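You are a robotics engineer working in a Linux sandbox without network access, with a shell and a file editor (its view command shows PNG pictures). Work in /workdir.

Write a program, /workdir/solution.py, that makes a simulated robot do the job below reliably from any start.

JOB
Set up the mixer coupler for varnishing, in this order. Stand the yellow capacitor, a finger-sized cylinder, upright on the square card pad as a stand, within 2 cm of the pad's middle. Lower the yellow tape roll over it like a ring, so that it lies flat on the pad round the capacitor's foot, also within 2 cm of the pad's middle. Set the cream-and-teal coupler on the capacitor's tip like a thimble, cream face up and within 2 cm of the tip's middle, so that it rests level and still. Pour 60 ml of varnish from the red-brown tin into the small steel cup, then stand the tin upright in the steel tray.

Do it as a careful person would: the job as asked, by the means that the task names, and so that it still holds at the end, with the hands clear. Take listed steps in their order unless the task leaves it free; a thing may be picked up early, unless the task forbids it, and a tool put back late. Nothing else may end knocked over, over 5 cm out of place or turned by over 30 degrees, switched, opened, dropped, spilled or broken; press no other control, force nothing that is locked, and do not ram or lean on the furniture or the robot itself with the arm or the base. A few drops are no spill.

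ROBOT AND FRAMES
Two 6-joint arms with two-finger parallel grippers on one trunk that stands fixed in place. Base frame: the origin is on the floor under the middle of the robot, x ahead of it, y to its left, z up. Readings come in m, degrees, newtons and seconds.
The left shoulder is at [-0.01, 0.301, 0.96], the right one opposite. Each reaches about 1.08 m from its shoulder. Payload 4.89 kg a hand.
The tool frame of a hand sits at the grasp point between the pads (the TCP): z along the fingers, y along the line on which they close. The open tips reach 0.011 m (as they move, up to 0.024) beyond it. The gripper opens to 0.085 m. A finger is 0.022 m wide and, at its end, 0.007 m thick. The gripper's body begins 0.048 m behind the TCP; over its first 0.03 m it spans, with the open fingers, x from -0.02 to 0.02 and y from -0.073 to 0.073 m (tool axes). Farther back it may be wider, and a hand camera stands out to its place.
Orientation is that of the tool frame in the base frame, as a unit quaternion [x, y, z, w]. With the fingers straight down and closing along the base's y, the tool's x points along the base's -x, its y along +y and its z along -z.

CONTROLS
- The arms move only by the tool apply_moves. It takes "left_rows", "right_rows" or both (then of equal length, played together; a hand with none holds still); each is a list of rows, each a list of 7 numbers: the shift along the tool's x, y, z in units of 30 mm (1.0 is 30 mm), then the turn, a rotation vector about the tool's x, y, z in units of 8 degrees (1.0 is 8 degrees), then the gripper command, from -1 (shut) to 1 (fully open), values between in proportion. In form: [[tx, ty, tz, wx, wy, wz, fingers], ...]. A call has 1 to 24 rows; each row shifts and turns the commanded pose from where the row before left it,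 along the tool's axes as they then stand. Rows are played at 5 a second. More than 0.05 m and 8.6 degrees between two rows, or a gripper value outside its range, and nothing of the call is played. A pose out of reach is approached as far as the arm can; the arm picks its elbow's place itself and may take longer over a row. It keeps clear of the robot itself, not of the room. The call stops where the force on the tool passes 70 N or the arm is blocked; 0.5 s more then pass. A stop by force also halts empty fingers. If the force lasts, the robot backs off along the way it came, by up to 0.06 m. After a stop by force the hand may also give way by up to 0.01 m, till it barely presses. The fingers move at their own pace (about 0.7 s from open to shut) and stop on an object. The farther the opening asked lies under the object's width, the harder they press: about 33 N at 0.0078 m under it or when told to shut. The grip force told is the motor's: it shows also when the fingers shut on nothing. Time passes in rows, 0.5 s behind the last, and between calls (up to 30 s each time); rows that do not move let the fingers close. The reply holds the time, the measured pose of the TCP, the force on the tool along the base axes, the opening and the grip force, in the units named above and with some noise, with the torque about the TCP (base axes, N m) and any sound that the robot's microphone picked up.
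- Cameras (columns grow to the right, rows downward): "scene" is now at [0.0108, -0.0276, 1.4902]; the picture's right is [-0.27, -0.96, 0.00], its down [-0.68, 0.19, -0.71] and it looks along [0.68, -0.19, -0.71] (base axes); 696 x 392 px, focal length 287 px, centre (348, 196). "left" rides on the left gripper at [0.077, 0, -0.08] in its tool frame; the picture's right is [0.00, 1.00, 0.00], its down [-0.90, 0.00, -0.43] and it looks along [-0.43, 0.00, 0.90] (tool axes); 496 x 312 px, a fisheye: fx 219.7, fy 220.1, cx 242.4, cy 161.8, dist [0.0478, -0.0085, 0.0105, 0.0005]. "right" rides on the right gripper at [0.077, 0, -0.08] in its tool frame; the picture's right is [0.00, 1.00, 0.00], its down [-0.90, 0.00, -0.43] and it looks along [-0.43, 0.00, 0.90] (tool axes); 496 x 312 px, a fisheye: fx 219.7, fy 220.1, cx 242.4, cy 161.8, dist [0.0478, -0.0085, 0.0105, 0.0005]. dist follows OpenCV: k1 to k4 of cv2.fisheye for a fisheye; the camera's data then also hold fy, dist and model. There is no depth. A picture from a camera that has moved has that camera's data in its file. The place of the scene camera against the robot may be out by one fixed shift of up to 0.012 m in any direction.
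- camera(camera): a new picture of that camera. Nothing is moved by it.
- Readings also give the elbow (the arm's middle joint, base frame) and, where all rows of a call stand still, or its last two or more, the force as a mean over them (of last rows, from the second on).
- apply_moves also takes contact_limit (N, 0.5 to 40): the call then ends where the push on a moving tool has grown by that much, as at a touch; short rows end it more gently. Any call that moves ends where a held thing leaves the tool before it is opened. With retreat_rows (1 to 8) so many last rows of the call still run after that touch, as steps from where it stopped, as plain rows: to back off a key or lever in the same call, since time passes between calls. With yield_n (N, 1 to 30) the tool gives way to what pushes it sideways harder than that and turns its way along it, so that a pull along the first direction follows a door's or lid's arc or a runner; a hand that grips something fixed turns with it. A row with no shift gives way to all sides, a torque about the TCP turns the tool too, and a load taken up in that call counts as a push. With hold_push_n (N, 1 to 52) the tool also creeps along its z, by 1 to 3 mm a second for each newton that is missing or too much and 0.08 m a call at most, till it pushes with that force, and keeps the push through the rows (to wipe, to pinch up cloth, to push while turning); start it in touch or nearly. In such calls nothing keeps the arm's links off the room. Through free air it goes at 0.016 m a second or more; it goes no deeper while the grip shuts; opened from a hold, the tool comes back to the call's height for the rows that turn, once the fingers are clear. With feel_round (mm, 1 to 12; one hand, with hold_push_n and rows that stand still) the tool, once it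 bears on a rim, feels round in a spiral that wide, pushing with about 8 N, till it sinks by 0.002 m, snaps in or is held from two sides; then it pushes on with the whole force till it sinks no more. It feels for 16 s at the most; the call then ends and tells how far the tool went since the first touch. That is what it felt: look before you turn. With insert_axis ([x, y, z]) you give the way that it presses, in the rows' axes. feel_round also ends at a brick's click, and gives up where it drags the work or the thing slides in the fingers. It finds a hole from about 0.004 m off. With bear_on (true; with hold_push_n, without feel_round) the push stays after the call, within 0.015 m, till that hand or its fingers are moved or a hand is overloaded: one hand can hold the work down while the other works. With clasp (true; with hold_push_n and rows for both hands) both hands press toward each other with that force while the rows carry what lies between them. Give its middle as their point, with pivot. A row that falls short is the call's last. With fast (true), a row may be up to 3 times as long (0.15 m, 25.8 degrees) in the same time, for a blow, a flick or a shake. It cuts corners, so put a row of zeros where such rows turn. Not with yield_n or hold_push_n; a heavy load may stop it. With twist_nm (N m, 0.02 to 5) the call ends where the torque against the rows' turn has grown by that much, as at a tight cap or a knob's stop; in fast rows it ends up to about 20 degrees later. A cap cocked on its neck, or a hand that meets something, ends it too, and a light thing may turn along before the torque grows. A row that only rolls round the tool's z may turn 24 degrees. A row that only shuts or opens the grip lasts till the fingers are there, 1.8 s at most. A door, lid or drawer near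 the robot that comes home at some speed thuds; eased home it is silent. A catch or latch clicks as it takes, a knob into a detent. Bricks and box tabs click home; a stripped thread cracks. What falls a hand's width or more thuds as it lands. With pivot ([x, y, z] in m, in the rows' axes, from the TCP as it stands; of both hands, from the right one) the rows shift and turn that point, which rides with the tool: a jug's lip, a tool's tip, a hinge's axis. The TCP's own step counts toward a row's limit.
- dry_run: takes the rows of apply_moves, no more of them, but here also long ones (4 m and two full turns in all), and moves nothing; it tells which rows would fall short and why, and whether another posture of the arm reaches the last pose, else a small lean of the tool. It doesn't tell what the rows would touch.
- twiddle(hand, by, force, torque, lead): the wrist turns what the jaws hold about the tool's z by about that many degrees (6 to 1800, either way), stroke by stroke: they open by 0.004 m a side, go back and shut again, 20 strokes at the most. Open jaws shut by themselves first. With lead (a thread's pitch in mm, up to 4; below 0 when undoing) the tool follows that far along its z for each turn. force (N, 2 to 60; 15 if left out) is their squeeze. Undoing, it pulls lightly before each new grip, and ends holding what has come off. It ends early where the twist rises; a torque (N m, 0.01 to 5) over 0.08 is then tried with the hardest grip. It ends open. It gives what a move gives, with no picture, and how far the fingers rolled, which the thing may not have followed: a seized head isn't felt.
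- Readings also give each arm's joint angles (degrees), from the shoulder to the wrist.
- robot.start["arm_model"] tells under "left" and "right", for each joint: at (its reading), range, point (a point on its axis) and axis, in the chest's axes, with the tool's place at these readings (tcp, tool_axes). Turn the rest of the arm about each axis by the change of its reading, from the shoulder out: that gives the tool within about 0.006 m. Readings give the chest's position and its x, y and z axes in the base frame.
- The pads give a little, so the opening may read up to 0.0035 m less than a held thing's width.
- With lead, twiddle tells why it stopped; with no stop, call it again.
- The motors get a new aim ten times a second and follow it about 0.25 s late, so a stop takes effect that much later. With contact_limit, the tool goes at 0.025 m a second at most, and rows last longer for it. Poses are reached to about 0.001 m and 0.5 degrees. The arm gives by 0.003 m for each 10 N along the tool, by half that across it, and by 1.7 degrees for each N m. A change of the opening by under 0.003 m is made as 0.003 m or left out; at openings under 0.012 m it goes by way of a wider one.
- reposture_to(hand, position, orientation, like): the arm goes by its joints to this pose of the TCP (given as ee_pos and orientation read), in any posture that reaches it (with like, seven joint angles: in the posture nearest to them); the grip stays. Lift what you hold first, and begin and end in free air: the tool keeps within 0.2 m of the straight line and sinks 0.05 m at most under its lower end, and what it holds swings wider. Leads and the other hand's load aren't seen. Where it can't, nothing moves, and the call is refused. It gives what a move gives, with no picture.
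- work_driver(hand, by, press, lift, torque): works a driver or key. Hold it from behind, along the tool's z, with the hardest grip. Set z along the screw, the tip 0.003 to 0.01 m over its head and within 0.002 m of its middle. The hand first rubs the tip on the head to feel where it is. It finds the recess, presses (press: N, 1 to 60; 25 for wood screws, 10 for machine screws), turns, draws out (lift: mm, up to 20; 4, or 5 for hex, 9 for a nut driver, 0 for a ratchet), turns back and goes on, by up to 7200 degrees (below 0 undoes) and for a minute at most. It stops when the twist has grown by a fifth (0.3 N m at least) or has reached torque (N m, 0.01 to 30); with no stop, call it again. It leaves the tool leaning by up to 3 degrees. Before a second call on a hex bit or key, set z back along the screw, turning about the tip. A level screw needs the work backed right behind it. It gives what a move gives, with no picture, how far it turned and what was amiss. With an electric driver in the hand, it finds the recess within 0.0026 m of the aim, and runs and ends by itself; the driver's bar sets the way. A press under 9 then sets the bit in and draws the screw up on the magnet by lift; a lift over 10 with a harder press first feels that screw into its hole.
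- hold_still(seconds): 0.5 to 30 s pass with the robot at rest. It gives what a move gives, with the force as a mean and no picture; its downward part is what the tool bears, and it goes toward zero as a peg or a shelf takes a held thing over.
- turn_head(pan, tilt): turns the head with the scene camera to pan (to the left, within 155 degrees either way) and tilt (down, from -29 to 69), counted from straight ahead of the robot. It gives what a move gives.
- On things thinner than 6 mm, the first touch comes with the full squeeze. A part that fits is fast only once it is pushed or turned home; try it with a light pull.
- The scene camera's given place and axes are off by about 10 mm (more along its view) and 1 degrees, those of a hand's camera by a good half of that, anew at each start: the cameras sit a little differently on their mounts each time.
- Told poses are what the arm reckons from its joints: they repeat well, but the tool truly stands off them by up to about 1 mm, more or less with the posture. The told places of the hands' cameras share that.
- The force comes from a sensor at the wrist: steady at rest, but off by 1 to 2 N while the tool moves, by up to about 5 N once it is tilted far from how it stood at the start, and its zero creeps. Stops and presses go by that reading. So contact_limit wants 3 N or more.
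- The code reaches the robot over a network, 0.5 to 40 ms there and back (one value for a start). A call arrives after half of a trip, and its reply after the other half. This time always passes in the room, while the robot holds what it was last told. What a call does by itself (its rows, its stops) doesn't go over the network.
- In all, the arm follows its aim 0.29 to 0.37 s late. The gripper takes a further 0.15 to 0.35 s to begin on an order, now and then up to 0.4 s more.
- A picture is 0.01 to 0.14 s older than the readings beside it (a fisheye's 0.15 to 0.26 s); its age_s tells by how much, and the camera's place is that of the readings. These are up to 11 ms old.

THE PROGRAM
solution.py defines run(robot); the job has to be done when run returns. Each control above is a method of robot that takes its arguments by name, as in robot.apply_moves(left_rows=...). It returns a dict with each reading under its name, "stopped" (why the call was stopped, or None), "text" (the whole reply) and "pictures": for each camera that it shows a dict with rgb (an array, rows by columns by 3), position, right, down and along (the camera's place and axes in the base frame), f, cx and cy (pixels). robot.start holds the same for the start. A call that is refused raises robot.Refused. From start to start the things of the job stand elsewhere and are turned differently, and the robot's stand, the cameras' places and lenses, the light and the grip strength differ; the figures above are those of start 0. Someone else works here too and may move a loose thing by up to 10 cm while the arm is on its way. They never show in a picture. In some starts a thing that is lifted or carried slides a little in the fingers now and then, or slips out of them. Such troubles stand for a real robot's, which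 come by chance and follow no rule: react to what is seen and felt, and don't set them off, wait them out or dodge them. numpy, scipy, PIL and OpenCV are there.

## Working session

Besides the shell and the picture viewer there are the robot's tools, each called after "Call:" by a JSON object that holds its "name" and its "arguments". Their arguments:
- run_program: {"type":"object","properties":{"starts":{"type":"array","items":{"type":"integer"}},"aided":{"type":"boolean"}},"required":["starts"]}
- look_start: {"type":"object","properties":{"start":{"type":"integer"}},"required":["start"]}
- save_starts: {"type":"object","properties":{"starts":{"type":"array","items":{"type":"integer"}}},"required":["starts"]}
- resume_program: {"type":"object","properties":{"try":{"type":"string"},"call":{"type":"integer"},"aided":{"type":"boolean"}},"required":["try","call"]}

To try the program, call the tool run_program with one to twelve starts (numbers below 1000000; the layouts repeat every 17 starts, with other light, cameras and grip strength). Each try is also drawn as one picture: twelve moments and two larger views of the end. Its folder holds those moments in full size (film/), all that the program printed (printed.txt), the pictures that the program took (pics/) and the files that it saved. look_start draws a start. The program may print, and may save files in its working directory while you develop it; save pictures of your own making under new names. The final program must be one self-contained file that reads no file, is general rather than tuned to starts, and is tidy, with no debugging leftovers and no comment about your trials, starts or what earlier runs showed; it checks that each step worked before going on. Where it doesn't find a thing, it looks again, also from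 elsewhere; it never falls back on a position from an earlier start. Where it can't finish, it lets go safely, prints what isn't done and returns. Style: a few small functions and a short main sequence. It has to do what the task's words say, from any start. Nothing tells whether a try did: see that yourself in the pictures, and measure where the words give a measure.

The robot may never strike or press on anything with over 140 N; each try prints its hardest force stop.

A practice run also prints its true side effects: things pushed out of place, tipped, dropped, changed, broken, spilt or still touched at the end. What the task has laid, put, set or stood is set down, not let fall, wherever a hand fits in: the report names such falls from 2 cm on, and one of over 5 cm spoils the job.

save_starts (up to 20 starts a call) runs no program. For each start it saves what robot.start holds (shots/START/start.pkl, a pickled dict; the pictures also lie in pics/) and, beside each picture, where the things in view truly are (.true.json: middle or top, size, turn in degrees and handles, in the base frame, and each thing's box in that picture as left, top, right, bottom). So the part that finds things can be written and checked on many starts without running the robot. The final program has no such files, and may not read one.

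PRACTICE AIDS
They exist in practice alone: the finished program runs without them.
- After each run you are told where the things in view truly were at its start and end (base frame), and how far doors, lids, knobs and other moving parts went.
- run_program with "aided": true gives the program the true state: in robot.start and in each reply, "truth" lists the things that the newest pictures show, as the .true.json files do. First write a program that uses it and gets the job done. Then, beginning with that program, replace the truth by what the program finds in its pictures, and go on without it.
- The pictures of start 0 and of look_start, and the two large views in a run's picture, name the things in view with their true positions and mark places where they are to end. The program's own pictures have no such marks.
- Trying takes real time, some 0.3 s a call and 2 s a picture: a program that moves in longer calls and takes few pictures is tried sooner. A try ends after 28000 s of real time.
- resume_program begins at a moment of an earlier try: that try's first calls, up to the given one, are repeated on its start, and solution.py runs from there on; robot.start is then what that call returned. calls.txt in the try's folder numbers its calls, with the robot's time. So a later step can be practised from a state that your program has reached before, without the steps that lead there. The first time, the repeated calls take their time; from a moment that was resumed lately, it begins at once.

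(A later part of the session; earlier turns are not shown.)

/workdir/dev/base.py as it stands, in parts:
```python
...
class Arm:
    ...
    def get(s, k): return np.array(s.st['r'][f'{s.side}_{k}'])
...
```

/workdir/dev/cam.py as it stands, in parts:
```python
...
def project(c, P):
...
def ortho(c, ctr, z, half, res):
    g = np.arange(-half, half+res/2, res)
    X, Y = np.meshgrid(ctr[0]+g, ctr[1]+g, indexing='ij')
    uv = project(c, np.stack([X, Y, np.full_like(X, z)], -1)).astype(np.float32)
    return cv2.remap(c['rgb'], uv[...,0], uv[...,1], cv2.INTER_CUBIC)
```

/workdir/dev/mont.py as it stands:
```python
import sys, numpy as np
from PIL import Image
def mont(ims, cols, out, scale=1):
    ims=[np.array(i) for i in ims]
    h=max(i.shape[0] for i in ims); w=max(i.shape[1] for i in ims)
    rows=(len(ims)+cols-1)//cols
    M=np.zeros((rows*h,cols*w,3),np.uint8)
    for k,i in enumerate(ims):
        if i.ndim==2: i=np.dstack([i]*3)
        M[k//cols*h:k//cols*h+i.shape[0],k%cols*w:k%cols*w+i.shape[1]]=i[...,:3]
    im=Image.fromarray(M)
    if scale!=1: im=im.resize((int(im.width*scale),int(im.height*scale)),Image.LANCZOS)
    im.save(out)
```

Call:
{"name": "resume_program", "arguments": {"try": "004_start14", "call": 26, "aided": true}}

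```text
start 14: the program ran to its end; ended at 154 s after 73 calls; force stops 0; side effects: none; picture: runs/006_start14/film.png
truly, at the start (base frame, m): 2.25 microfarad fan capacitor middle [0.727, -0.261, 0.786], turned -72.0 degrees; corrugated card pad middle [0.741, -0.067, 0.761], turned 3.0 degrees; insulating tape roll middle [0.889, -0.319, 0.769], turned -123.0 degrees; mixer coupler middle [0.67, -0.173, 0.773], turned -128.0 degrees; varnish tin middle [0.682, 0.17, 0.792], turned -167.0 degrees; steel oil cup middle [0.817, 0.197, 0.783], turned -169.0 degrees; steel parts tray middle [0.727, 0.525, 0.777], turned -23.0 degrees; test probe middle [0.918, -0.166, 0.763], turned 0.0 degrees; test probe middle [0.938, -0.173, 0.763], turned 0.0 degrees; stator shaft middle [1.034, -0.29, 0.806], slid to 0.0 (shut 0.0, open 0.01)
truly, at the end (base frame, m): 2.25 microfarad fan capacitor middle [0.727, -0.261, 0.786], turned -72.0 degrees; corrugated card pad middle [0.741, -0.067, 0.761], turned 3.0 degrees; insulating tape roll middle [0.889, -0.319, 0.769], turned -123.0 degrees; mixer coupler middle [0.67, -0.173, 0.773], turned -128.0 degrees; varnish tin middle [0.729, 0.525, 0.796], turned -167.0 degrees; steel oil cup middle [0.817, 0.197, 0.783], turned -169.0 degrees; steel parts tray middle [0.727, 0.525, 0.777], turned -23.0 degrees; spare black lead middle [0.985, 0.207, 0.762]; charging cable plug middle [1.019, 0.112, 0.814], turned -107.0 degrees; screw packet middle [1.025, 0.25, 0.768], turned -65.0 degrees; charging cable middle [1.006, 0.056, 0.789]; slot paper offcut middle [1.021, -0.003, 0.76], its own corners [[1.007, 0.011, 0.76], [1.018, -0.023, 0.76], [1.035, -0.018, 0.76], [1.024, 0.016, 0.76]], 100%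 lying open; mobile phone middle [1.1, 0.088, 0.814], turned -107.0 degrees; slot paper offcut middle [1.018, -0.041, 0.76], its own corners [[0.998, -0.031, 0.76], [1.026, -0.062, 0.76], [1.038, -0.051, 0.76], [1.01, -0.02, 0.76]], 100% lying open; sound bar middle [1.072, -0.004, 0.785], turned -82.0 degrees; sound bar power key middle [1.091, -0.024, 0.81], slid to -0.0 (shut 0.0, open 0.002)
truly, parts that move: stator shaft slides from 0 (shut) to 10 (open) mm: 0 at the start, 0 to 0 on the way, 0 at the end; sound bar power key slides from 0 (shut) to 2 (open) mm: -0 at the start, -0 to -0 on the way, -0 at the end
 -1.4] [[0.817, 0.261, 0.844], -171.0, 49]
tilt 49 85.4 [0.8171 0.2522 0.8521] 0.0818 19.2 [ 0.1  0.  -1.3] [[0.817, 0.261, 0.844], -171.0, 49]
tilt 52 86.9 [0.8171 0.2513 0.8517] 0.0818 19.8 [ 0.2  0.  -1.7] [[0.817, 0.261, 0.844], -172.0, 52]
tilt 52 90.4 [0.8171 0.2513 0.8517] 0.0818 19.6 [ 0.2  0.2 -1.7] [[0.817, 0.26, 0.844], -172.0, 52]
tilt 55 91.7 [0.8177 0.2499 0.8522] 0.0818 19.6 [ 0.2 -0.4 -1.4] [[0.818, 0.259, 0.845], -172.0, 55]
tilt 55 95.2 [0.8177 0.25   0.8522] 0.0818 19.8 [-0.2  0.  -1.5] [[0.818, 0.259, 0.845], -172.0, 55]
tilt 58 96.7 [0.817  0.2482 0.852 ] 0.0818 19.2 [-0.2 -0.4 -1.5] [[0.817, 0.258, 0.845], -173.0, 58]
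tilt 58 100.2 [0.817  0.2483 0.8522] 0.0818 19.5 [ 0.2 -0.4 -1.7] [[0.817, 0.258, 0.845], -173.0, 58]
tilt 61 101.5 [0.8171 0.2477 0.8523] 0.0818 19.5 [-0.4 -0.1 -1.5] [[0.817, 0.258, 0.846], -173.0, 61]
tilt 61 105.0 [0.8172 0.2478 0.8523] 0.0818 19.4 [-0.5 -0.2 -1.4] [[0.817, 0.258, 0.846], -173.0, 61]
tilt 64 106.5 [0.8178 0.2459 0.8533] 0.0818 19.6 [-0.6 -0.4 -1.1] [[0.818, 0.256, 0.847], -174.0, 64]
tilt 64 110.0 [0.8178 0.2459 0.8533] 0.0818 19.2 [-0.3 -0.1 -1.4] [[0.818, 0.256, 0.847], -174.0, 64]
tilt 67 111.5 [0.8173 0.2442 0.8532] 0.0818 19.0 [-0.4 -0.5 -1.1] [[0.817, 0.255, 0.848], -175.0, 67]
tilt 67 115.0 [0.8173 0.2442 0.8533] 0.0818 19.5 [-0.5 -0.4 -1.2] [[0.817, 0.255, 0.848], -175.0, 67]
tilt 70 116.5 [0.8168 0.2429 0.8544] 0.0818 19.3 [-0.3 -0.5 -1.1] [[0.817, 0.254, 0.85], -175.0, 70]
tilt 70 120.0 [0.8168 0.2429 0.8544] 0.0818 19.4 [-0.2 -0.1 -1.3] [[0.817, 0.254, 0.849], -175.0, 70]
wait 126.5 [0.8168 0.2429 0.8544] 0.0818 19.6 [-0.7 -0.5 -1.4] [[0.817, 0.254, 0.849], -175.0, 70]
0 134.4 [0.8175 0.2507 0.8602] 0.0818 19.5 [-1.3  2.7  0.1] [[0.818, 0.25, 0.848], -167.0, 0]
stopped stopped in row 8 (left hand): the force on the tool changed by as much as was asked; the commanded pose now lies on the row's line, as far along as the tool got
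down 144.2 [0.7283 0.5254 0.8085] 0.0818 19.2 [-1.7  2.7  0.7] [[0.729, 0.525, 0.796], -167.0, 0]
left 148.4 [0.7271 0.5252 0.8829] 0.0851 0.1 [-1.6  2.3  0.3] [[0.729, 0.525, 0.796], -167.0, 0]
cup 150.5 [0.8176 0.2669 0.8597] 0.0851 0.0 [0.5 0.6 0.4] [[0.729, 0.525, 0.796], -167.0, 0]
cup 151.3 [0.8172 0.2367 0.8604] 0.0851 0.1 [0.5 0.2 0.1] [[0.729, 0.525, 0.796], -167.0, 0]
cup 152.6 [0.8177 0.2277 0.8601] 0.0851 0.1 [ 0.   1.4 -0.1] [[0.729, 0.525, 0.796], -167.0, 0]
cup 154.1 [0.8177 0.198  0.8605] 0.0851 0.0 [-1.5  3.   0.7] [[0.729, 0.525, 0.796], -167.0, 0]
```

```bash
cd /workdir; python3 -c "
import pickle,sys,glob; sys.path.insert(0,'dev')
from mont import mont
log=pickle.load(open('runs/006_start14/log.pkl','rb'))
print([l[0] for l in log])
mont([l[1]['rgb'][:,120:370] for l in log[1:25]],8,'pics/a.png',1)
mont([l[1]['rgb'][:,90:400] for l in log[25:27]+log[28:]],4,'pics/b.png',1.5)
"
```

```text
['start', 0, 'tilt 40', 'tilt 40', 'tilt 43', 'tilt 43', 'tilt 46', 'tilt 46', 'tilt 49', 'tilt 49', 'tilt 52', 'tilt 52', 'tilt 55', 'tilt 55', 'tilt 58', 'tilt 58', 'tilt 61', 'tilt 61', 'tilt 64', 'tilt 64', 'tilt 67', 'tilt 67', 'tilt 70', 'tilt 70', 'wait', 0, 'down', 'left', 'cup', 'cup', 'cup', 'cup']
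```

View /workdir/pics/a.png

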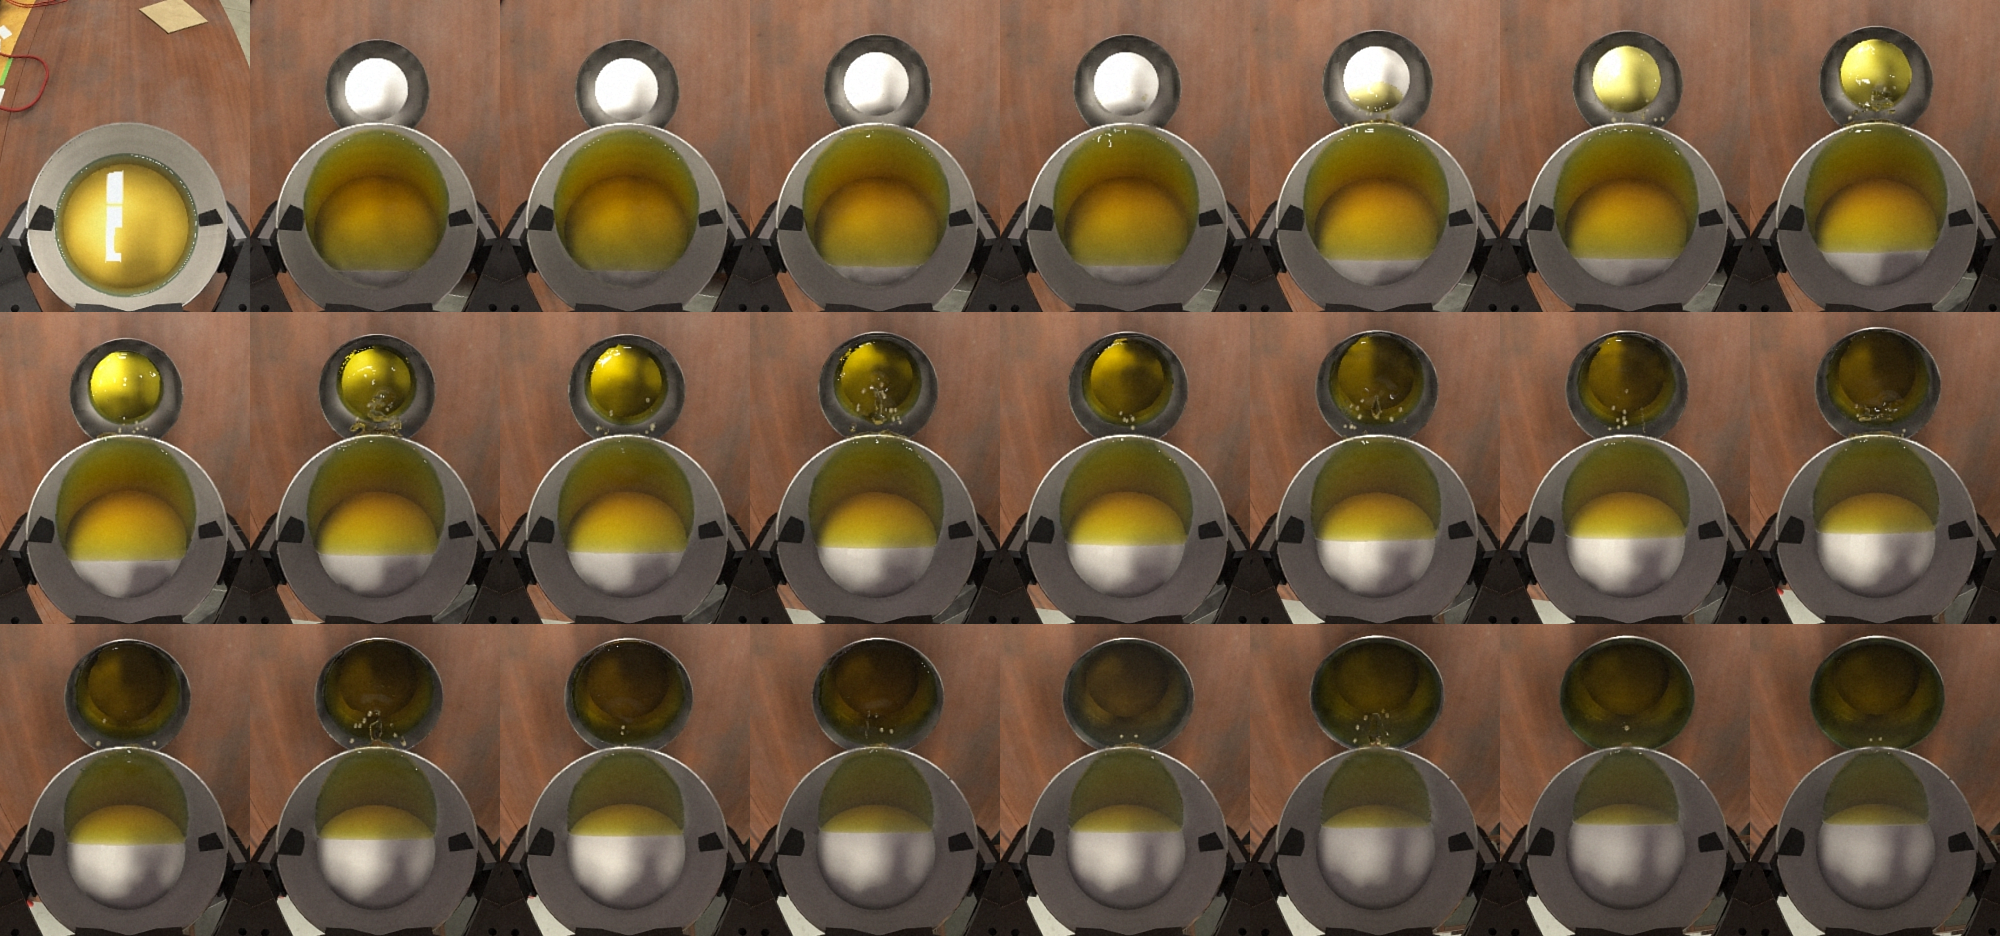

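View /workdir/pics/b.png

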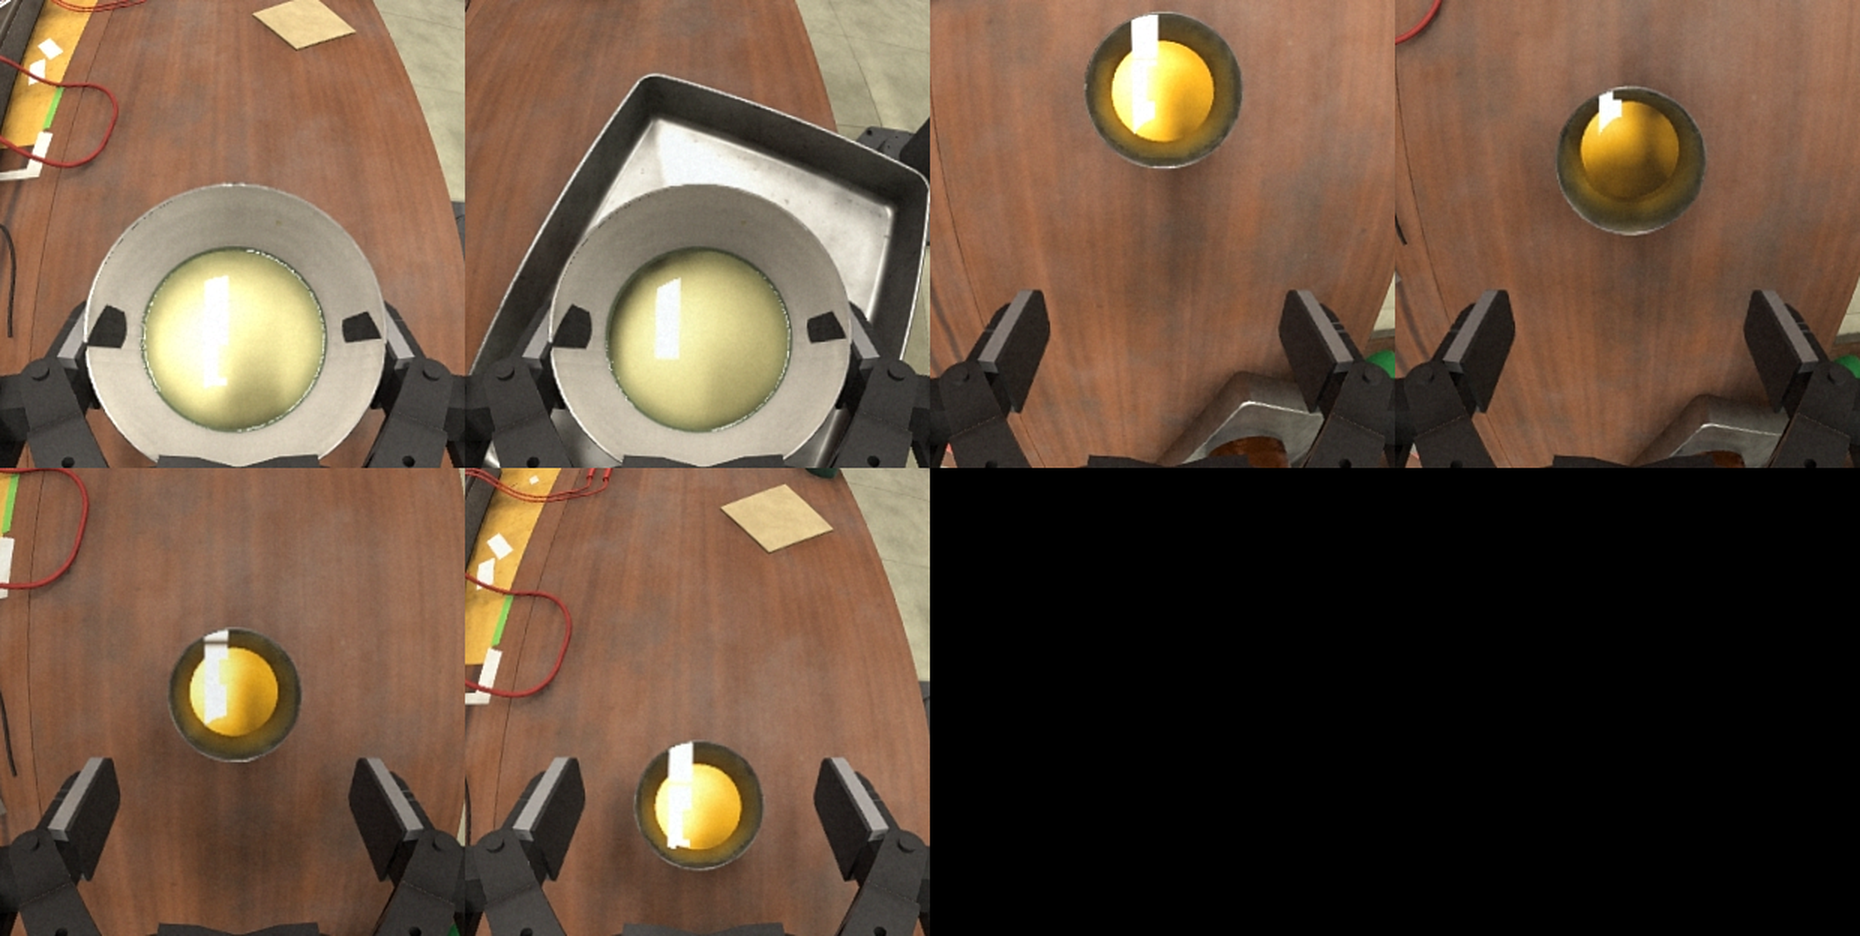

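```bash
cd /workdir; python3 -c "
import pickle,sys,glob; sys.path.insert(0,'dev')
from mont import mont
import numpy as np, cv2
log=pickle.load(open('runs/006_start14/log.pkl','rb'))
ims=[log[0][1]['rgb'][110:312,135:355],log[3][1]['rgb'][110:312,135:355],log[13][1]['rgb'][110:312,135:355],log[25][1]['rgb'][110:312,135:355]]
mont(ims,2,'pics/a.png',4)
"
python3 - <<'E'
import pickle,sys,json; sys.path.insert(0,'/workdir/dev')
from mont import mont
from cam import *
out=[]
for s in range(17):
    d=pickle.load(open(f'/workdir/shots/{s}/start.pkl','rb'))
    t=[t for t in json.load(open(f'/workdir/shots/{s}/pics/000_left.true.json'))['things'] if 'varnish' in t['name']][0]
    out.append(ortho(d['pictures']['left'],t['centre'],0.825,0.07,0.0007))
mont(out,6,'/workdir/pics/b.png',1.3)
E
```

```text
(no output)
```

View /workdir/pics/a.png

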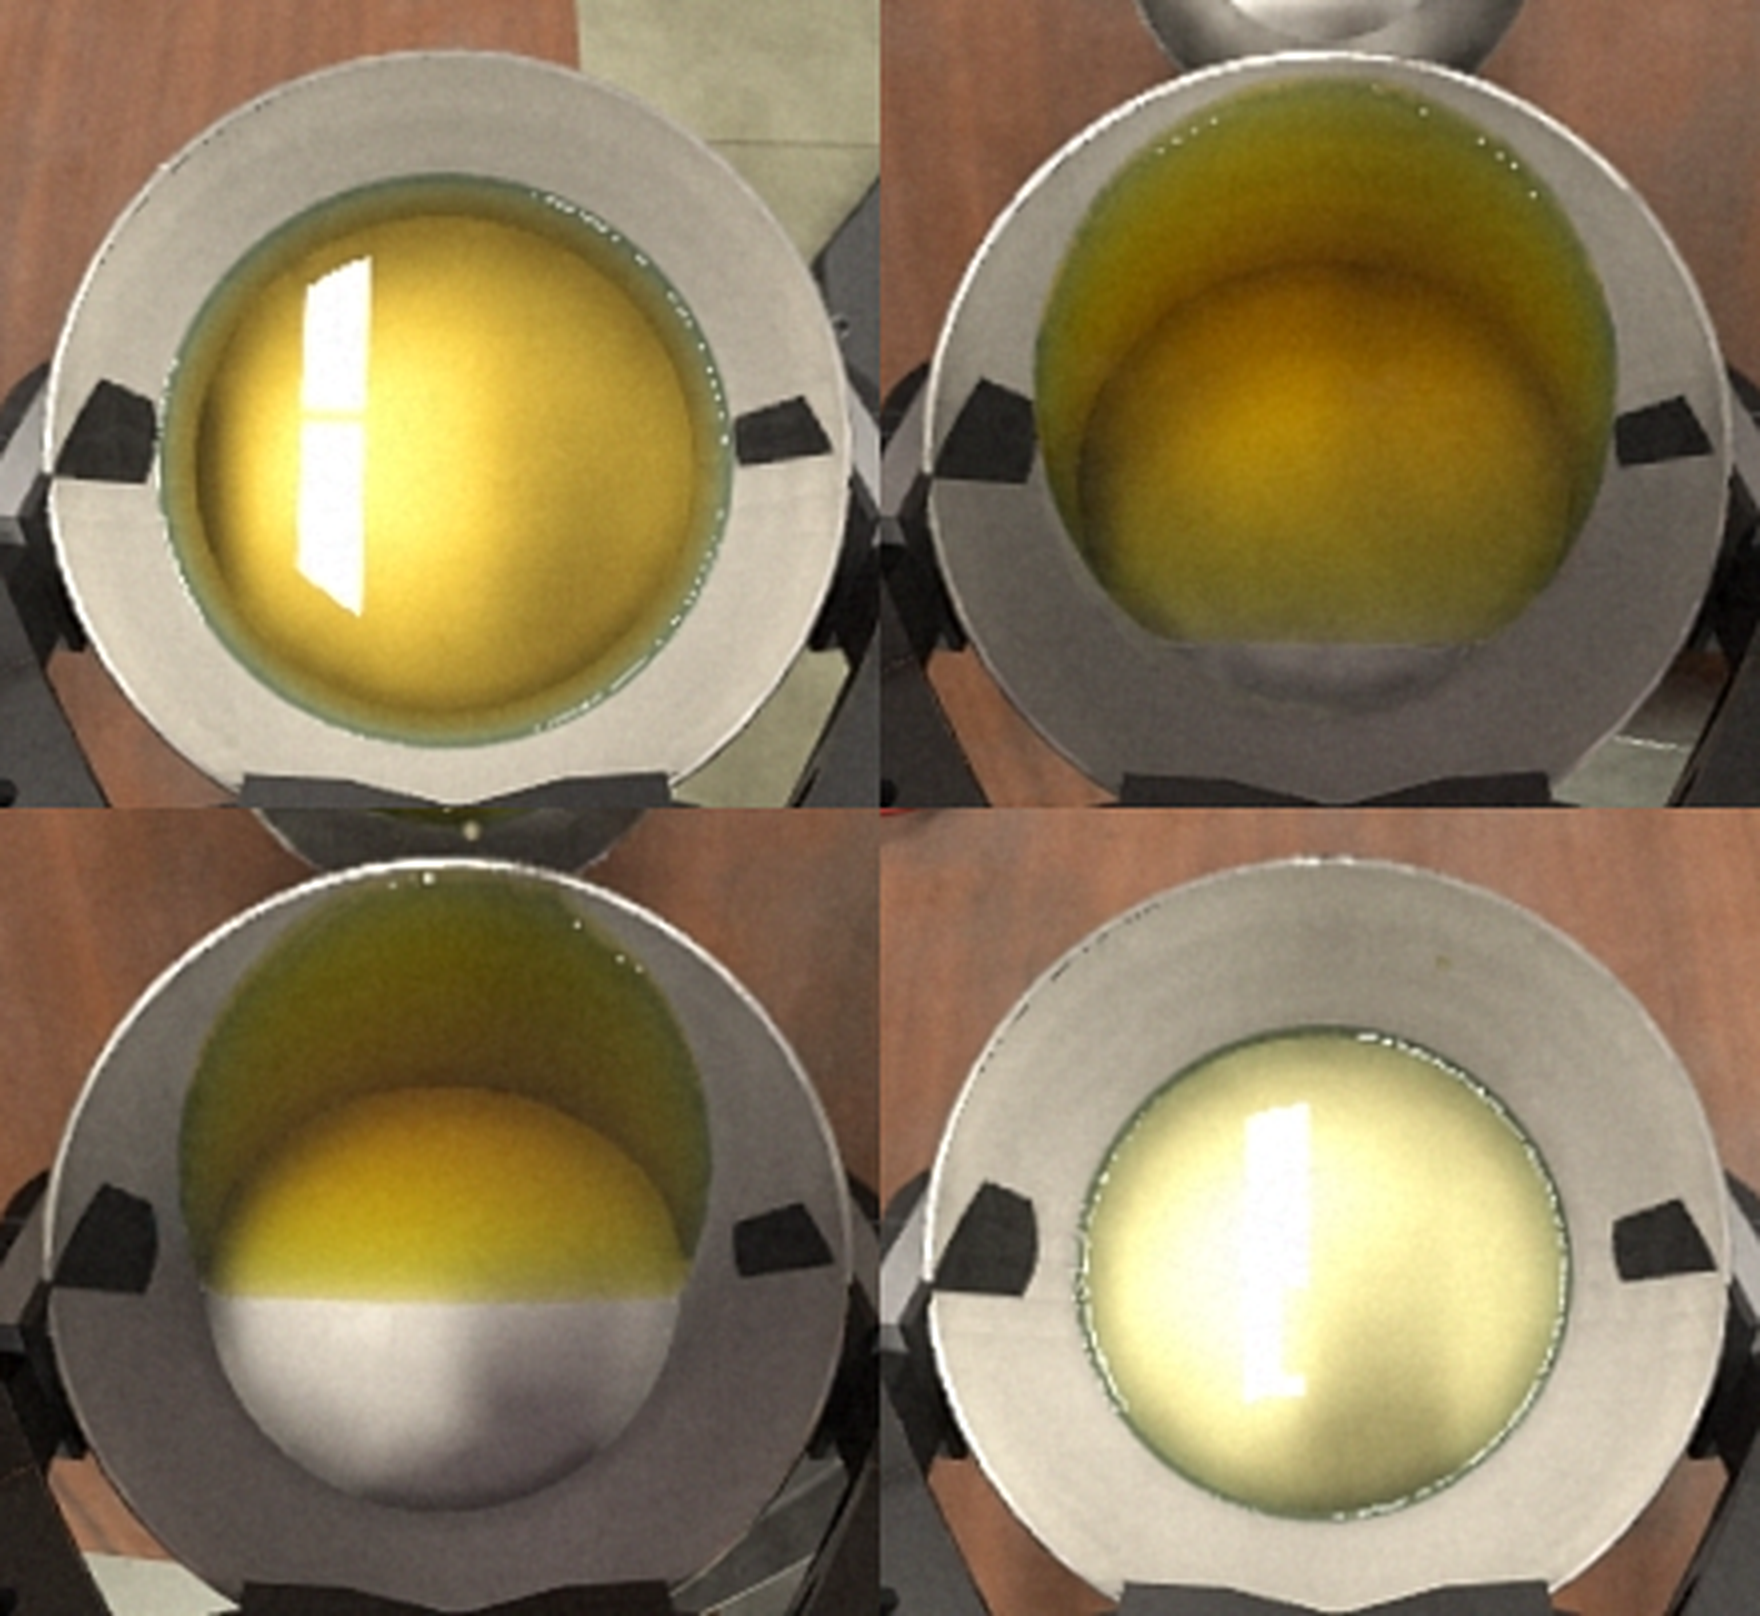

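View /workdir/pics/b.png

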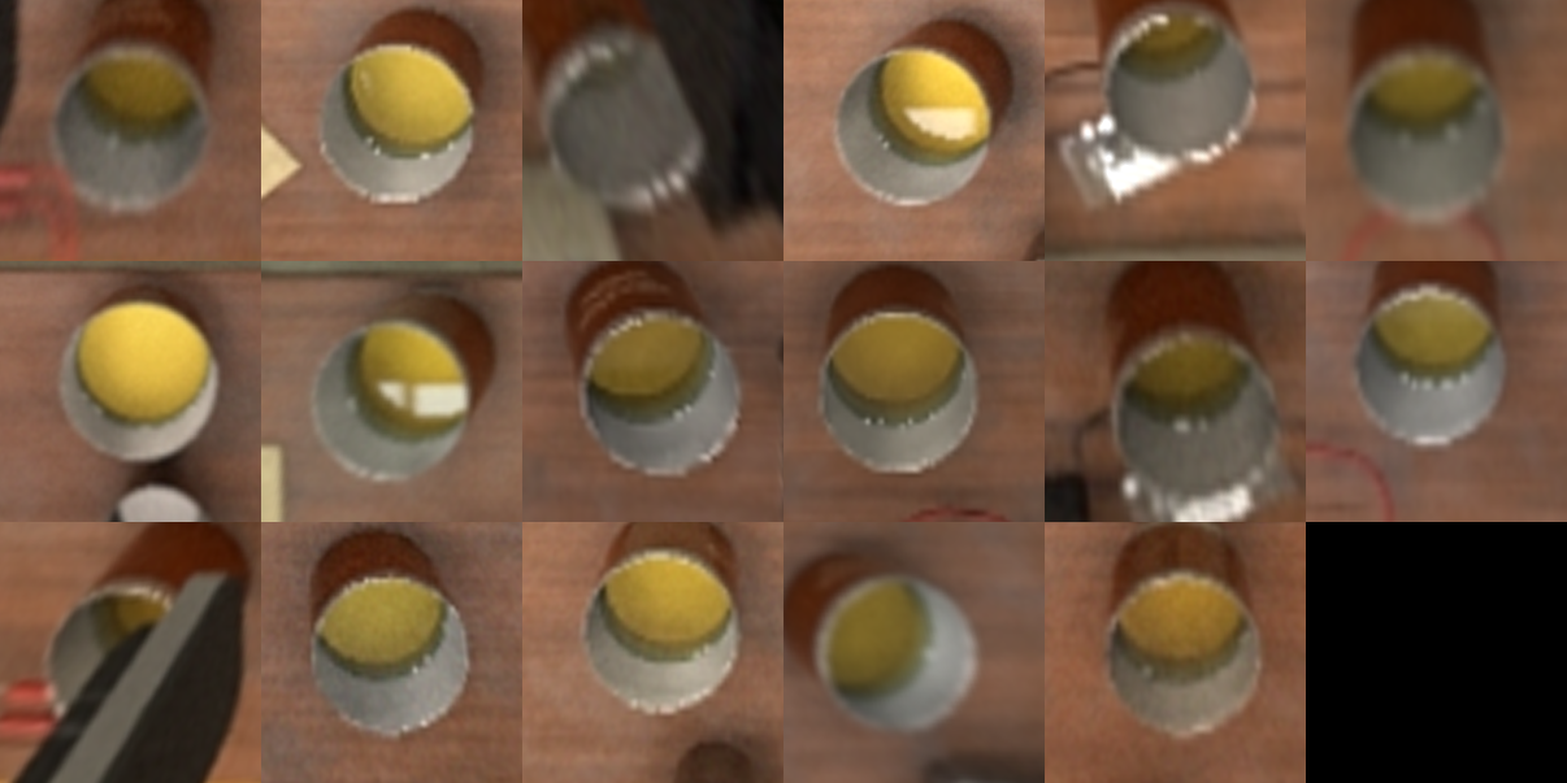

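```bash
cd /workdir; cat > dev/p1_head.py <<'E'
"""Stack capacitor, tape roll and coupler on the card pad, pour 60 ml of varnish, put the tin in the tray.

Poses are 4 x 4 matrices in the base frame, lengths are in metres and angles in degrees. A thing's own
frame has its origin in the middle of its foot and z along its axis.
"""
from dataclasses import dataclass

import cv2
import numpy as np
from scipy.optimize import least_squares
from scipy.spatial.transform import Rotation

TABLE = 0.76
UP = np.array([0.0, 0.0, 1.0])
OPEN = 0.085


class Trouble(Exception):
    """A step did not work out."""


# ---------------------------------------------------------------- geometry

def shift(x=0.0, y=0.0, z=0.0):
    pose = np.eye(4)
    pose[:3, 3] = x, y, z
    return pose


def turn(x=0.0, y=0.0, z=0.0):
    """The pose turned by a rotation vector."""
    pose = np.eye(4)
    pose[:3, :3] = Rotation.from_rotvec([x, y, z], degrees=True).as_matrix()
    return pose


def rotvec(pose):
    return Rotation.from_matrix(pose[:3, :3]).as_rotvec(degrees=True)


def apply(pose, points):
    return np.asarray(points) @ pose[:3, :3].T + pose[:3, 3]


def bearing(vector):
    return np.degrees(np.arctan2(vector[1], vector[0]))


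def tilt_of(pose):
    return np.degrees(np.arccos(np.clip(pose[2, 2], -1, 1)))


def ring(radius, height, count=48, start=0.0):
    angles = np.radians(start + np.arange(count) * 360 / count)
    return np.column_stack([radius * np.cos(angles), radius * np.sin(angles), np.full(count, height)])


def oblong(length, width, height):
    return np.array([[1, 1, 0], [-1, 1, 0], [-1, -1, 0], [1, -1, 0]]) * [length / 2, width / 2, 0] + height * UP


def leaning(lean):
    """The tool pointing down and, by lean, toward +x, with its camera on the upper side."""
    return turn(y=-lean) @ turn(x=180)


inv, norm = np.linalg.inv, np.linalg.norm

E
cat > dev/p3_arm.py <<'E'

# ---------------------------------------------------------------- moving

# Balls (x, y, z, radius) in the tool frame that cover the open gripper and its camera.
HAND = np.array([[0, side * y, z, radius] for side in (-1, 1) for y, z, radius in
                 [(0.046, 0.0, 0.012), (0.048, -0.02, 0.014), (0.055, -0.042, 0.02), (0.055, -0.066, 0.022)]]
                + [[0, 0, -0.09, 0.042], [0, 0, -0.14, 0.045], [0, 0, -0.19, 0.045], [0.077, 0, -0.09, 0.035]])


class Arm:
    """One arm with its gripper and camera."""

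    def __init__(self, robot, side, reading):
        self.robot, self.side, self.reading = robot, side, reading
        self.aim, self.grip = self.pose, 1.0
        self.mount, self.calibrated = np.eye(4), False
        model = robot.start["arm_model"][side]
        points, across = np.array(model["point"]), np.array(model["axis"][1])
        self.base = points[0] + robot.start["chest position"]
        self.offset = (points[5] - points[0]) @ across
        self.span = sum(norm(np.cross(points[b] - points[a], across)) for a, b in [(1, 3), (3, 4)])
        self.wrist = norm(np.cross(points[6] - points[5], model["axis"][6]))
        self.length = abs((model["tcp"] - points[5]) @ model["axis"][6])

    def read(self, name):
        return np.array(self.reading[f"{self.side}_{name}"])

    @property
    def pose(self):
        pose = shift(*self.read("ee_pos"))
        pose[:3, :3] = Rotation.from_quat(self.read("orientation")).as_matrix()
        return pose

    def posture(self, pose):
        """Reach to spare, bearing of the arm and the three wrist joints' places at a pose of the tool."""
        last = pose[:3, 3] - self.length * pose[:3, 2]
        out = last - self.base
        pan = np.arctan2(out[1], out[0]) - np.arcsin(np.clip(self.offset / norm(out[:2]), -1, 1))
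        across = np.array([-np.sin(pan), np.cos(pan), 0])
        link = np.cross(pose[:3, 2], across)
        middle = last - self.wrist * link / norm(link)
        first = middle - self.offset * across
        return self.span - norm(first - self.base), np.degrees(pan), np.array([last, middle, first])

    def heading(self, pose):
        """Bearing of the tool's x, counted so that it does not wrap within the last joint's range."""
        pan = self.posture(pose)[1]
        return pan + (bearing(pose[:3, 1]) + 90 - pan) % 360

    def reaches(self, pose):
        spare, pan, _ = self.posture(pose)
        return spare > 0.008 and 16 < self.heading(pose) - pan < 344

    def balls(self, pose):
        """Balls (x, y, z, radius) that cover hand and wrist at a pose."""
        hand = np.column_stack([apply(pose, HAND[:, :3]), HAND[:, 3]])
        return np.vstack([hand, np.column_stack([self.posture(pose)[2], [0.06] * 3])])

    def between(self, start, end):
        """The way between two poses as a function of 0..1; it bends inward where the reach runs out."""
        first, last = self.heading(start), self.heading(end)
        rest = turn(z=-first) @ start
        change = rotvec(inv(rest) @ turn(z=-last) @ end)

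        def way(part):
            pose = turn(z=first + part * (last - first)) @ rest @ turn(*part * change)
            pose[:3, 3] = start[:3, 3] + part * (end[:3, 3] - start[:3, 3])
            for _ in range(3 if part < 1 else 0):
                spare, pan, _ = self.posture(pose)
                pose[:3, 3] -= max(0.0, 0.004 - spare) * turn(z=pan)[:3, 0]
            return pose
        return way

    def play(self, poses, **limits):
        """Run through the poses, one a row. Returns why the arm stopped early, or None."""
        for first in range(0, len(poses), 24):
            rows = []
            for pose in poses[first:first + 24]:
                step = inv(self.aim) @ pose
                rows.append([*(step[:3, 3] / 0.03).tolist(), *(rotvec(step) / 8).tolist(), self.grip])
                self.aim = pose
            self.reading = self.robot.apply_moves(**{f"{self.side}_rows": rows}, **limits)
            miss = inv(self.aim) @ self.pose
            if self.reading["stopped"] or norm(miss[:3, 3]) > 0.005 or norm(rotvec(miss)) > 2:
                self.aim = self.pose
                return self.reading["stopped"] or "the arm fell short"
        return None

    def follow(self, way, step=0.03, twist=5.0):
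        """Go along way(0..1) in calls that start and end softly, by about step and twist a row."""
        marks = [way(part) for part in np.linspace(0, 1, 25)]
        moves = [inv(a) @ b for a, b in zip(marks, marks[1:])]
        rows = 24 * max(max(norm(move[:3, 3]) / step, norm(rotvec(move)) / twist) for move in moves)
        calls = int(rows // 24) + 1
        eased = (1 - np.cos(np.linspace(0, np.pi, int(rows / calls) + 2)[1:])) / 2
        for call in range(calls):
            why = self.play([way((call + part) / calls) for part in eased])
            if why:
                raise Trouble(f"the {self.side} arm was stopped: {why}")

    def go(self, pose, **pace):
        self.follow(self.between(self.aim, pose), **pace)

    def go_exactly(self, pose, **pace):
        """Go to a pose and take out what the arm misses it by."""
        self.go(pose, **pace)
        for _ in range(2):
            miss = pose[:3, 3] - self.pose[:3, 3]
            if norm(miss) > 0.0005:
                self.go(shift(*miss) @ self.aim)

    def feel(self, way, step=0.004, force=4):
        """Shift the tool by a vector till it touches something. Returns how much of the way was left."""
        end = self.aim[:3, 3] + way
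        parts = np.linspace(0, 1, int(norm(way) / step) + 2)[1:]
        touched = self.play([shift(*part * np.array(way)) @ self.aim for part in parts], contact_limit=force)
        return norm(end - self.pose[:3, 3]) if touched else 0.0

    def jaws(self, width):
        """Drive the jaws to an opening. Returns the opening at which they stop."""
        self.grip = float(np.clip(2 * width / OPEN - 1, -1, 1))
        self.play([self.aim])
        return float(self.read("gripper_width"))

    def wait(self, seconds):
        self.reading = self.robot.hold_still(seconds=seconds)

E
cat > dev/t_plan.py <<'E'
import sys, pickle, json
src=''.join(open(f'/workdir/dev/{f}.py').read() for f in ['p1_head','p3_arm'])
exec(src)
class Rb: pass
for s in range(17):
    r=Rb(); r.start=pickle.load(open(f'/workdir/shots/{s}/start.pkl','rb'))
    for side in ('left','right'):
        a=Arm(r,side,r.start)
        sp,pan,w=a.posture(a.pose)
        print(s,side,np.round([a.offset,a.span,a.wrist,a.length,sp,pan,a.heading(a.pose)],4), r.start[side+'_joint angles'])
E
python3 dev/t_plan.py | head -6
```

```text
0 left [-1.34000e-01  8.17000e-01  1.00000e-01  2.42000e-01  1.63800e-01
 -3.05688e+01  1.80000e+02] [30.6, 23.6, 0.0, 73.9, 97.5, 90.0, 30.5]
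0 right [ 1.34000e-01  8.17000e-01  1.00000e-01  2.42000e-01  3.17100e-01
 -2.00948e+01  1.80000e+02] [-20.1, -13.9, 0.0, 104.7, 90.7, 90.0, -20.1]
1 left [-1.3400e-01  8.1700e-01  1.0000e-01  2.4200e-01  2.1630e-01  8.2844e+00
  1.8000e+02] [-8.3, 6.0, 0.0, 85.5, 91.5, 90.0, -8.3]
```

```bash
cd /workdir; cat > dev/colours.py <<'E'
import pickle,sys,json; sys.path.insert(0,'/workdir/dev')
from cam import *
np.set_printoptions(precision=2,suppress=True,linewidth=200)
spec={'capac':(.812,0,.005),'tape':(.778,.020,.024),'coupler':(.786,.012,.018),'card pad':(.763,0,.02),'oil cup':(.805,0,.022),'tray':(.765,0,.05)}
for s in range(17):
  d=pickle.load(open(f'/workdir/shots/{s}/start.pkl','rb'))
  for c in ('left','right'):
    p=d['pictures'][c]
    ts=json.load(open(f'/workdir/shots/{s}/pics/000_{c}.true.json'))['things']
    X,Y=np.meshgrid(np.arange(.62,.8,.005),p['position'][1]+np.arange(-.25,.25,.005))
    uv=project(p,np.stack([X,Y,X*0+.76],-1)).reshape(-1,2).round().astype(int)
    uv=uv[(uv[:,1]>0)&(uv[:,1]<190)]
    px=p['rgb'][uv[:,1],uv[:,0]].astype(float)
    w=np.median(px,0)
    rg=np.log(px[:,0]/px[:,1]); 
    line=f"{s:2d}{c[0]} wood {w} lnRG {np.log(w[0]/w[1]):.2f} ({np.percentile(rg,10):.2f},{np.percentile(rg,90):.2f}) lnGB {np.log(w[1]/w[2]):.2f} |"
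    for k,(z,a,b) in spec.items():
        t=[t for t in ts if k in t['name']]
        if not t or abs(t[0]['centre'][1]-p['position'][1])>.3: continue
        im=ortho(p,t[0]['centre'],z,.025,.001).reshape(-1,3).astype(float)+1
        key={'capac':im[:,1]-im[:,2],'tape':im[:,1]-im[:,2],'coupler':im[:,1],'card pad':im[:,1]}.get(k)
        m=np.median(im[key>=np.percentile(key,88)],0) if key is not None else np.median(im,0)
        line+=f" {k[-4:]} G{m[1]/w[1]:.1f} {np.log(m[0]/m[1]):.2f} {np.log(m[1]/m[2]):.2f}"
    print(line)
E
python3 dev/colours.py
```

```text
 0l wood [138. 100.  80.] lnRG 0.32 (0.27,0.37) lnGB 0.22 |  cup G0.7 0.07 0.09
 0r wood [104.  77.  63.] lnRG 0.30 (0.11,0.34) lnGB 0.20 | apac G2.6 0.12 0.82 tape G2.1 0.12 0.59 pler G2.6 0.02 0.14  pad G2.0 0.13 0.30  cup G0.7 0.09 0.08
 1l wood [147. 115.  91.] lnRG 0.25 (0.04,0.35) lnGB 0.23 |  pad G1.9 0.11 0.28  cup G0.4 0.07 0.13 tray G1.7 0.04 0.05
 1r wood [127.  99.  78.] lnRG 0.25 (0.04,0.32) lnGB 0.24 | apac G2.1 0.02 0.59 tape G1.9 0.08 0.57 pler G2.3 -0.01 0.08
 2l wood [127.  93.  71.] lnRG 0.31 (0.11,0.39) lnGB 0.27 |  pad G2.0 0.12 0.29  cup G0.8 0.09 0.15 tray G0.4 0.13 0.12
 2r wood [115.  88.  72.] lnRG 0.27 (0.06,0.32) lnGB 0.20 | apac G2.3 0.14 1.19 tape G2.0 0.12 0.74 pler G2.6 0.01 0.15
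 3l wood [150. 112.  89.] lnRG 0.29 (0.07,0.37) lnGB 0.23 |  cup G0.7 0.09 0.12 tray G0.5 0.07 0.10
 3r wood [153. 120. 100.] lnRG 0.24 (0.08,0.31) lnGB 0.18 | apac G2.1 0.00 0.66 tape G1.9 0.09 0.53 pler G0.4 0.12 0.02  pad G2.0 0.08 0.26
 4l wood [160. 114.  90.] lnRG 0.34 (0.18,0.37) lnGB 0.24 | tape G2.1 0.08 0.58  pad G2.0 0.12 0.28  cup G0.8 0.11 0.12
 4r wood [120.  89.  72.] lnRG 0.30 (0.22,0.34) lnGB 0.21 | apac G2.3 0.16 1.14 tape G2.1 0.14 0.67 pler G2.7 0.03 0.14  pad G2.0 0.13 0.30
 5l wood [143.5 106.   82. ] lnRG 0.30 (0.10,0.36) lnGB 0.26 |  pad G1.9 0.09 0.30  cup G0.7 0.06 0.12
 5r wood [124.  91.  70.] lnRG 0.31 (0.23,0.35) lnGB 0.26 | apac G2.4 0.08 0.74 tape G2.2 0.11 0.56 pler G2.6 0.02 0.14
 6l wood [121.  89.  73.] lnRG 0.31 (0.07,0.39) lnGB 0.20 |  pad G2.1 0.16 0.29  cup G0.8 0.14 0.11 tray G1.0 0.07 0.07
 6r wood [124.  92.  76.] lnRG 0.30 (0.22,0.34) lnGB 0.19 | apac G2.2 0.15 0.99 tape G2.1 0.12 0.62 pler G2.6 0.02 0.12  pad G2.0 0.11 0.25
 7l wood [134. 102.  81.] lnRG 0.27 (0.02,0.32) lnGB 0.23 |  pad G1.9 0.07 0.29  cup G0.7 0.04 0.11 tray G1.1 0.01 0.05
 7r wood [137. 104.  83.] lnRG 0.28 (0.12,0.32) lnGB 0.23 | apac G2.2 0.05 0.82 tape G1.9 0.10 0.71 pler G2.4 -0.00 0.08  pad G1.9 0.10 0.30
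 8l wood [135. 101.  85.] lnRG 0.29 (0.23,0.35) lnGB 0.17 | pler G2.5 0.00 0.05  pad G2.0 0.10 0.24  cup G0.7 0.04 0.04
 8r wood [130.  96.  79.] lnRG 0.30 (0.25,0.34) lnGB 0.19 | apac G2.1 0.16 1.00 tape G1.9 0.13 0.62  pad G2.0 0.13 0.28
 9l wood [116.  87.  69.] lnRG 0.29 (0.03,0.36) lnGB 0.23 |  cup G1.6 0.03 0.05 tray G1.3 0.03 0.08
 9r wood [122.  93.  76.] lnRG 0.27 (0.10,0.32) lnGB 0.20 | apac G2.3 0.14 1.22 tape G2.2 0.10 0.61 pler G2.8 0.00 0.11  pad G2.0 0.10 0.28
10l wood [133.  96.  75.] lnRG 0.33 (0.18,0.37) lnGB 0.25 |  pad G2.0 0.13 0.31  cup G1.9 0.04 0.03
10r wood [113.  83.  66.] lnRG 0.31 (0.24,0.34) lnGB 0.23 | apac G2.3 0.16 1.03 tape G2.3 0.11 0.59 pler G2.6 0.02 0.17
11l wood [134. 101.  87.] lnRG 0.28 (0.04,0.33) lnGB 0.15 |  cup G0.8 0.05 0.04 tray G1.2 0.01 -0.02
11r wood [157.  120.  103.5] lnRG 0.27 (0.14,0.32) lnGB 0.15 | apac G2.1 0.01 0.49 tape G2.0 0.05 0.52 pler G2.1 0.00 0.01  pad G1.9 0.08 0.23  cup G0.7 0.05 0.02
12l wood [141. 102.  76.] lnRG 0.32 (0.10,0.40) lnGB 0.29 | pler G2.5 0.00 0.20  cup G0.7 0.13 0.17 tray G1.3 0.09 0.12
12r wood [105.  84.  67.] lnRG 0.22 (0.06,0.26) lnGB 0.23 | apac G2.4 0.08 1.15 tape G1.8 0.16 0.87  pad G2.0 0.06 0.33
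13l wood [136. 101.  81.] lnRG 0.30 (0.12,0.35) lnGB 0.22 |  pad G2.0 0.10 0.26  cup G0.6 0.05 0.06
13r wood [151. 116.  99.] lnRG 0.26 (0.19,0.30) lnGB 0.16 | apac G2.2 0.01 0.54 tape G2.1 0.06 0.65 pler G2.2 0.00 0.01
14l wood [146. 105.  78.] lnRG 0.33 (0.14,0.40) lnGB 0.30 |  pad G2.1 0.11 0.30  cup G0.7 0.09 0.13
14r wood [139. 105.  83.] lnRG 0.28 (0.06,0.33) lnGB 0.24 | apac G2.4 0.03 0.65 tape G1.9 0.13 0.72 pler G2.4 0.00 0.10  pad G2.0 0.12 0.32
15l wood [132. 102.  88.] lnRG 0.26 (0.18,0.32) lnGB 0.15 |  pad G2.0 0.07 0.23  cup G0.8 0.03 0.07
15r wood [123.  99.  90.] lnRG 0.22 (0.14,0.25) lnGB 0.10 | apac G2.4 0.02 0.55 tape G2.0 0.04 0.48 pler G2.5 -0.04 0.04  pad G2.0 0.05 0.21
16l wood [131.  92.  66.] lnRG 0.35 (0.14,0.49) lnGB 0.33 |  pad G2.1 0.19 0.36  cup G0.7 0.13 0.18 tray G0.3 0.25 0.17
16r wood [127.  93.  74.] lnRG 0.31 (0.10,0.36) lnGB 0.23 | apac G2.4 0.14 1.10 tape G2.0 0.16 0.74 pler G2.6 0.04 0.17  pad G2.0 0.15 0.33
```

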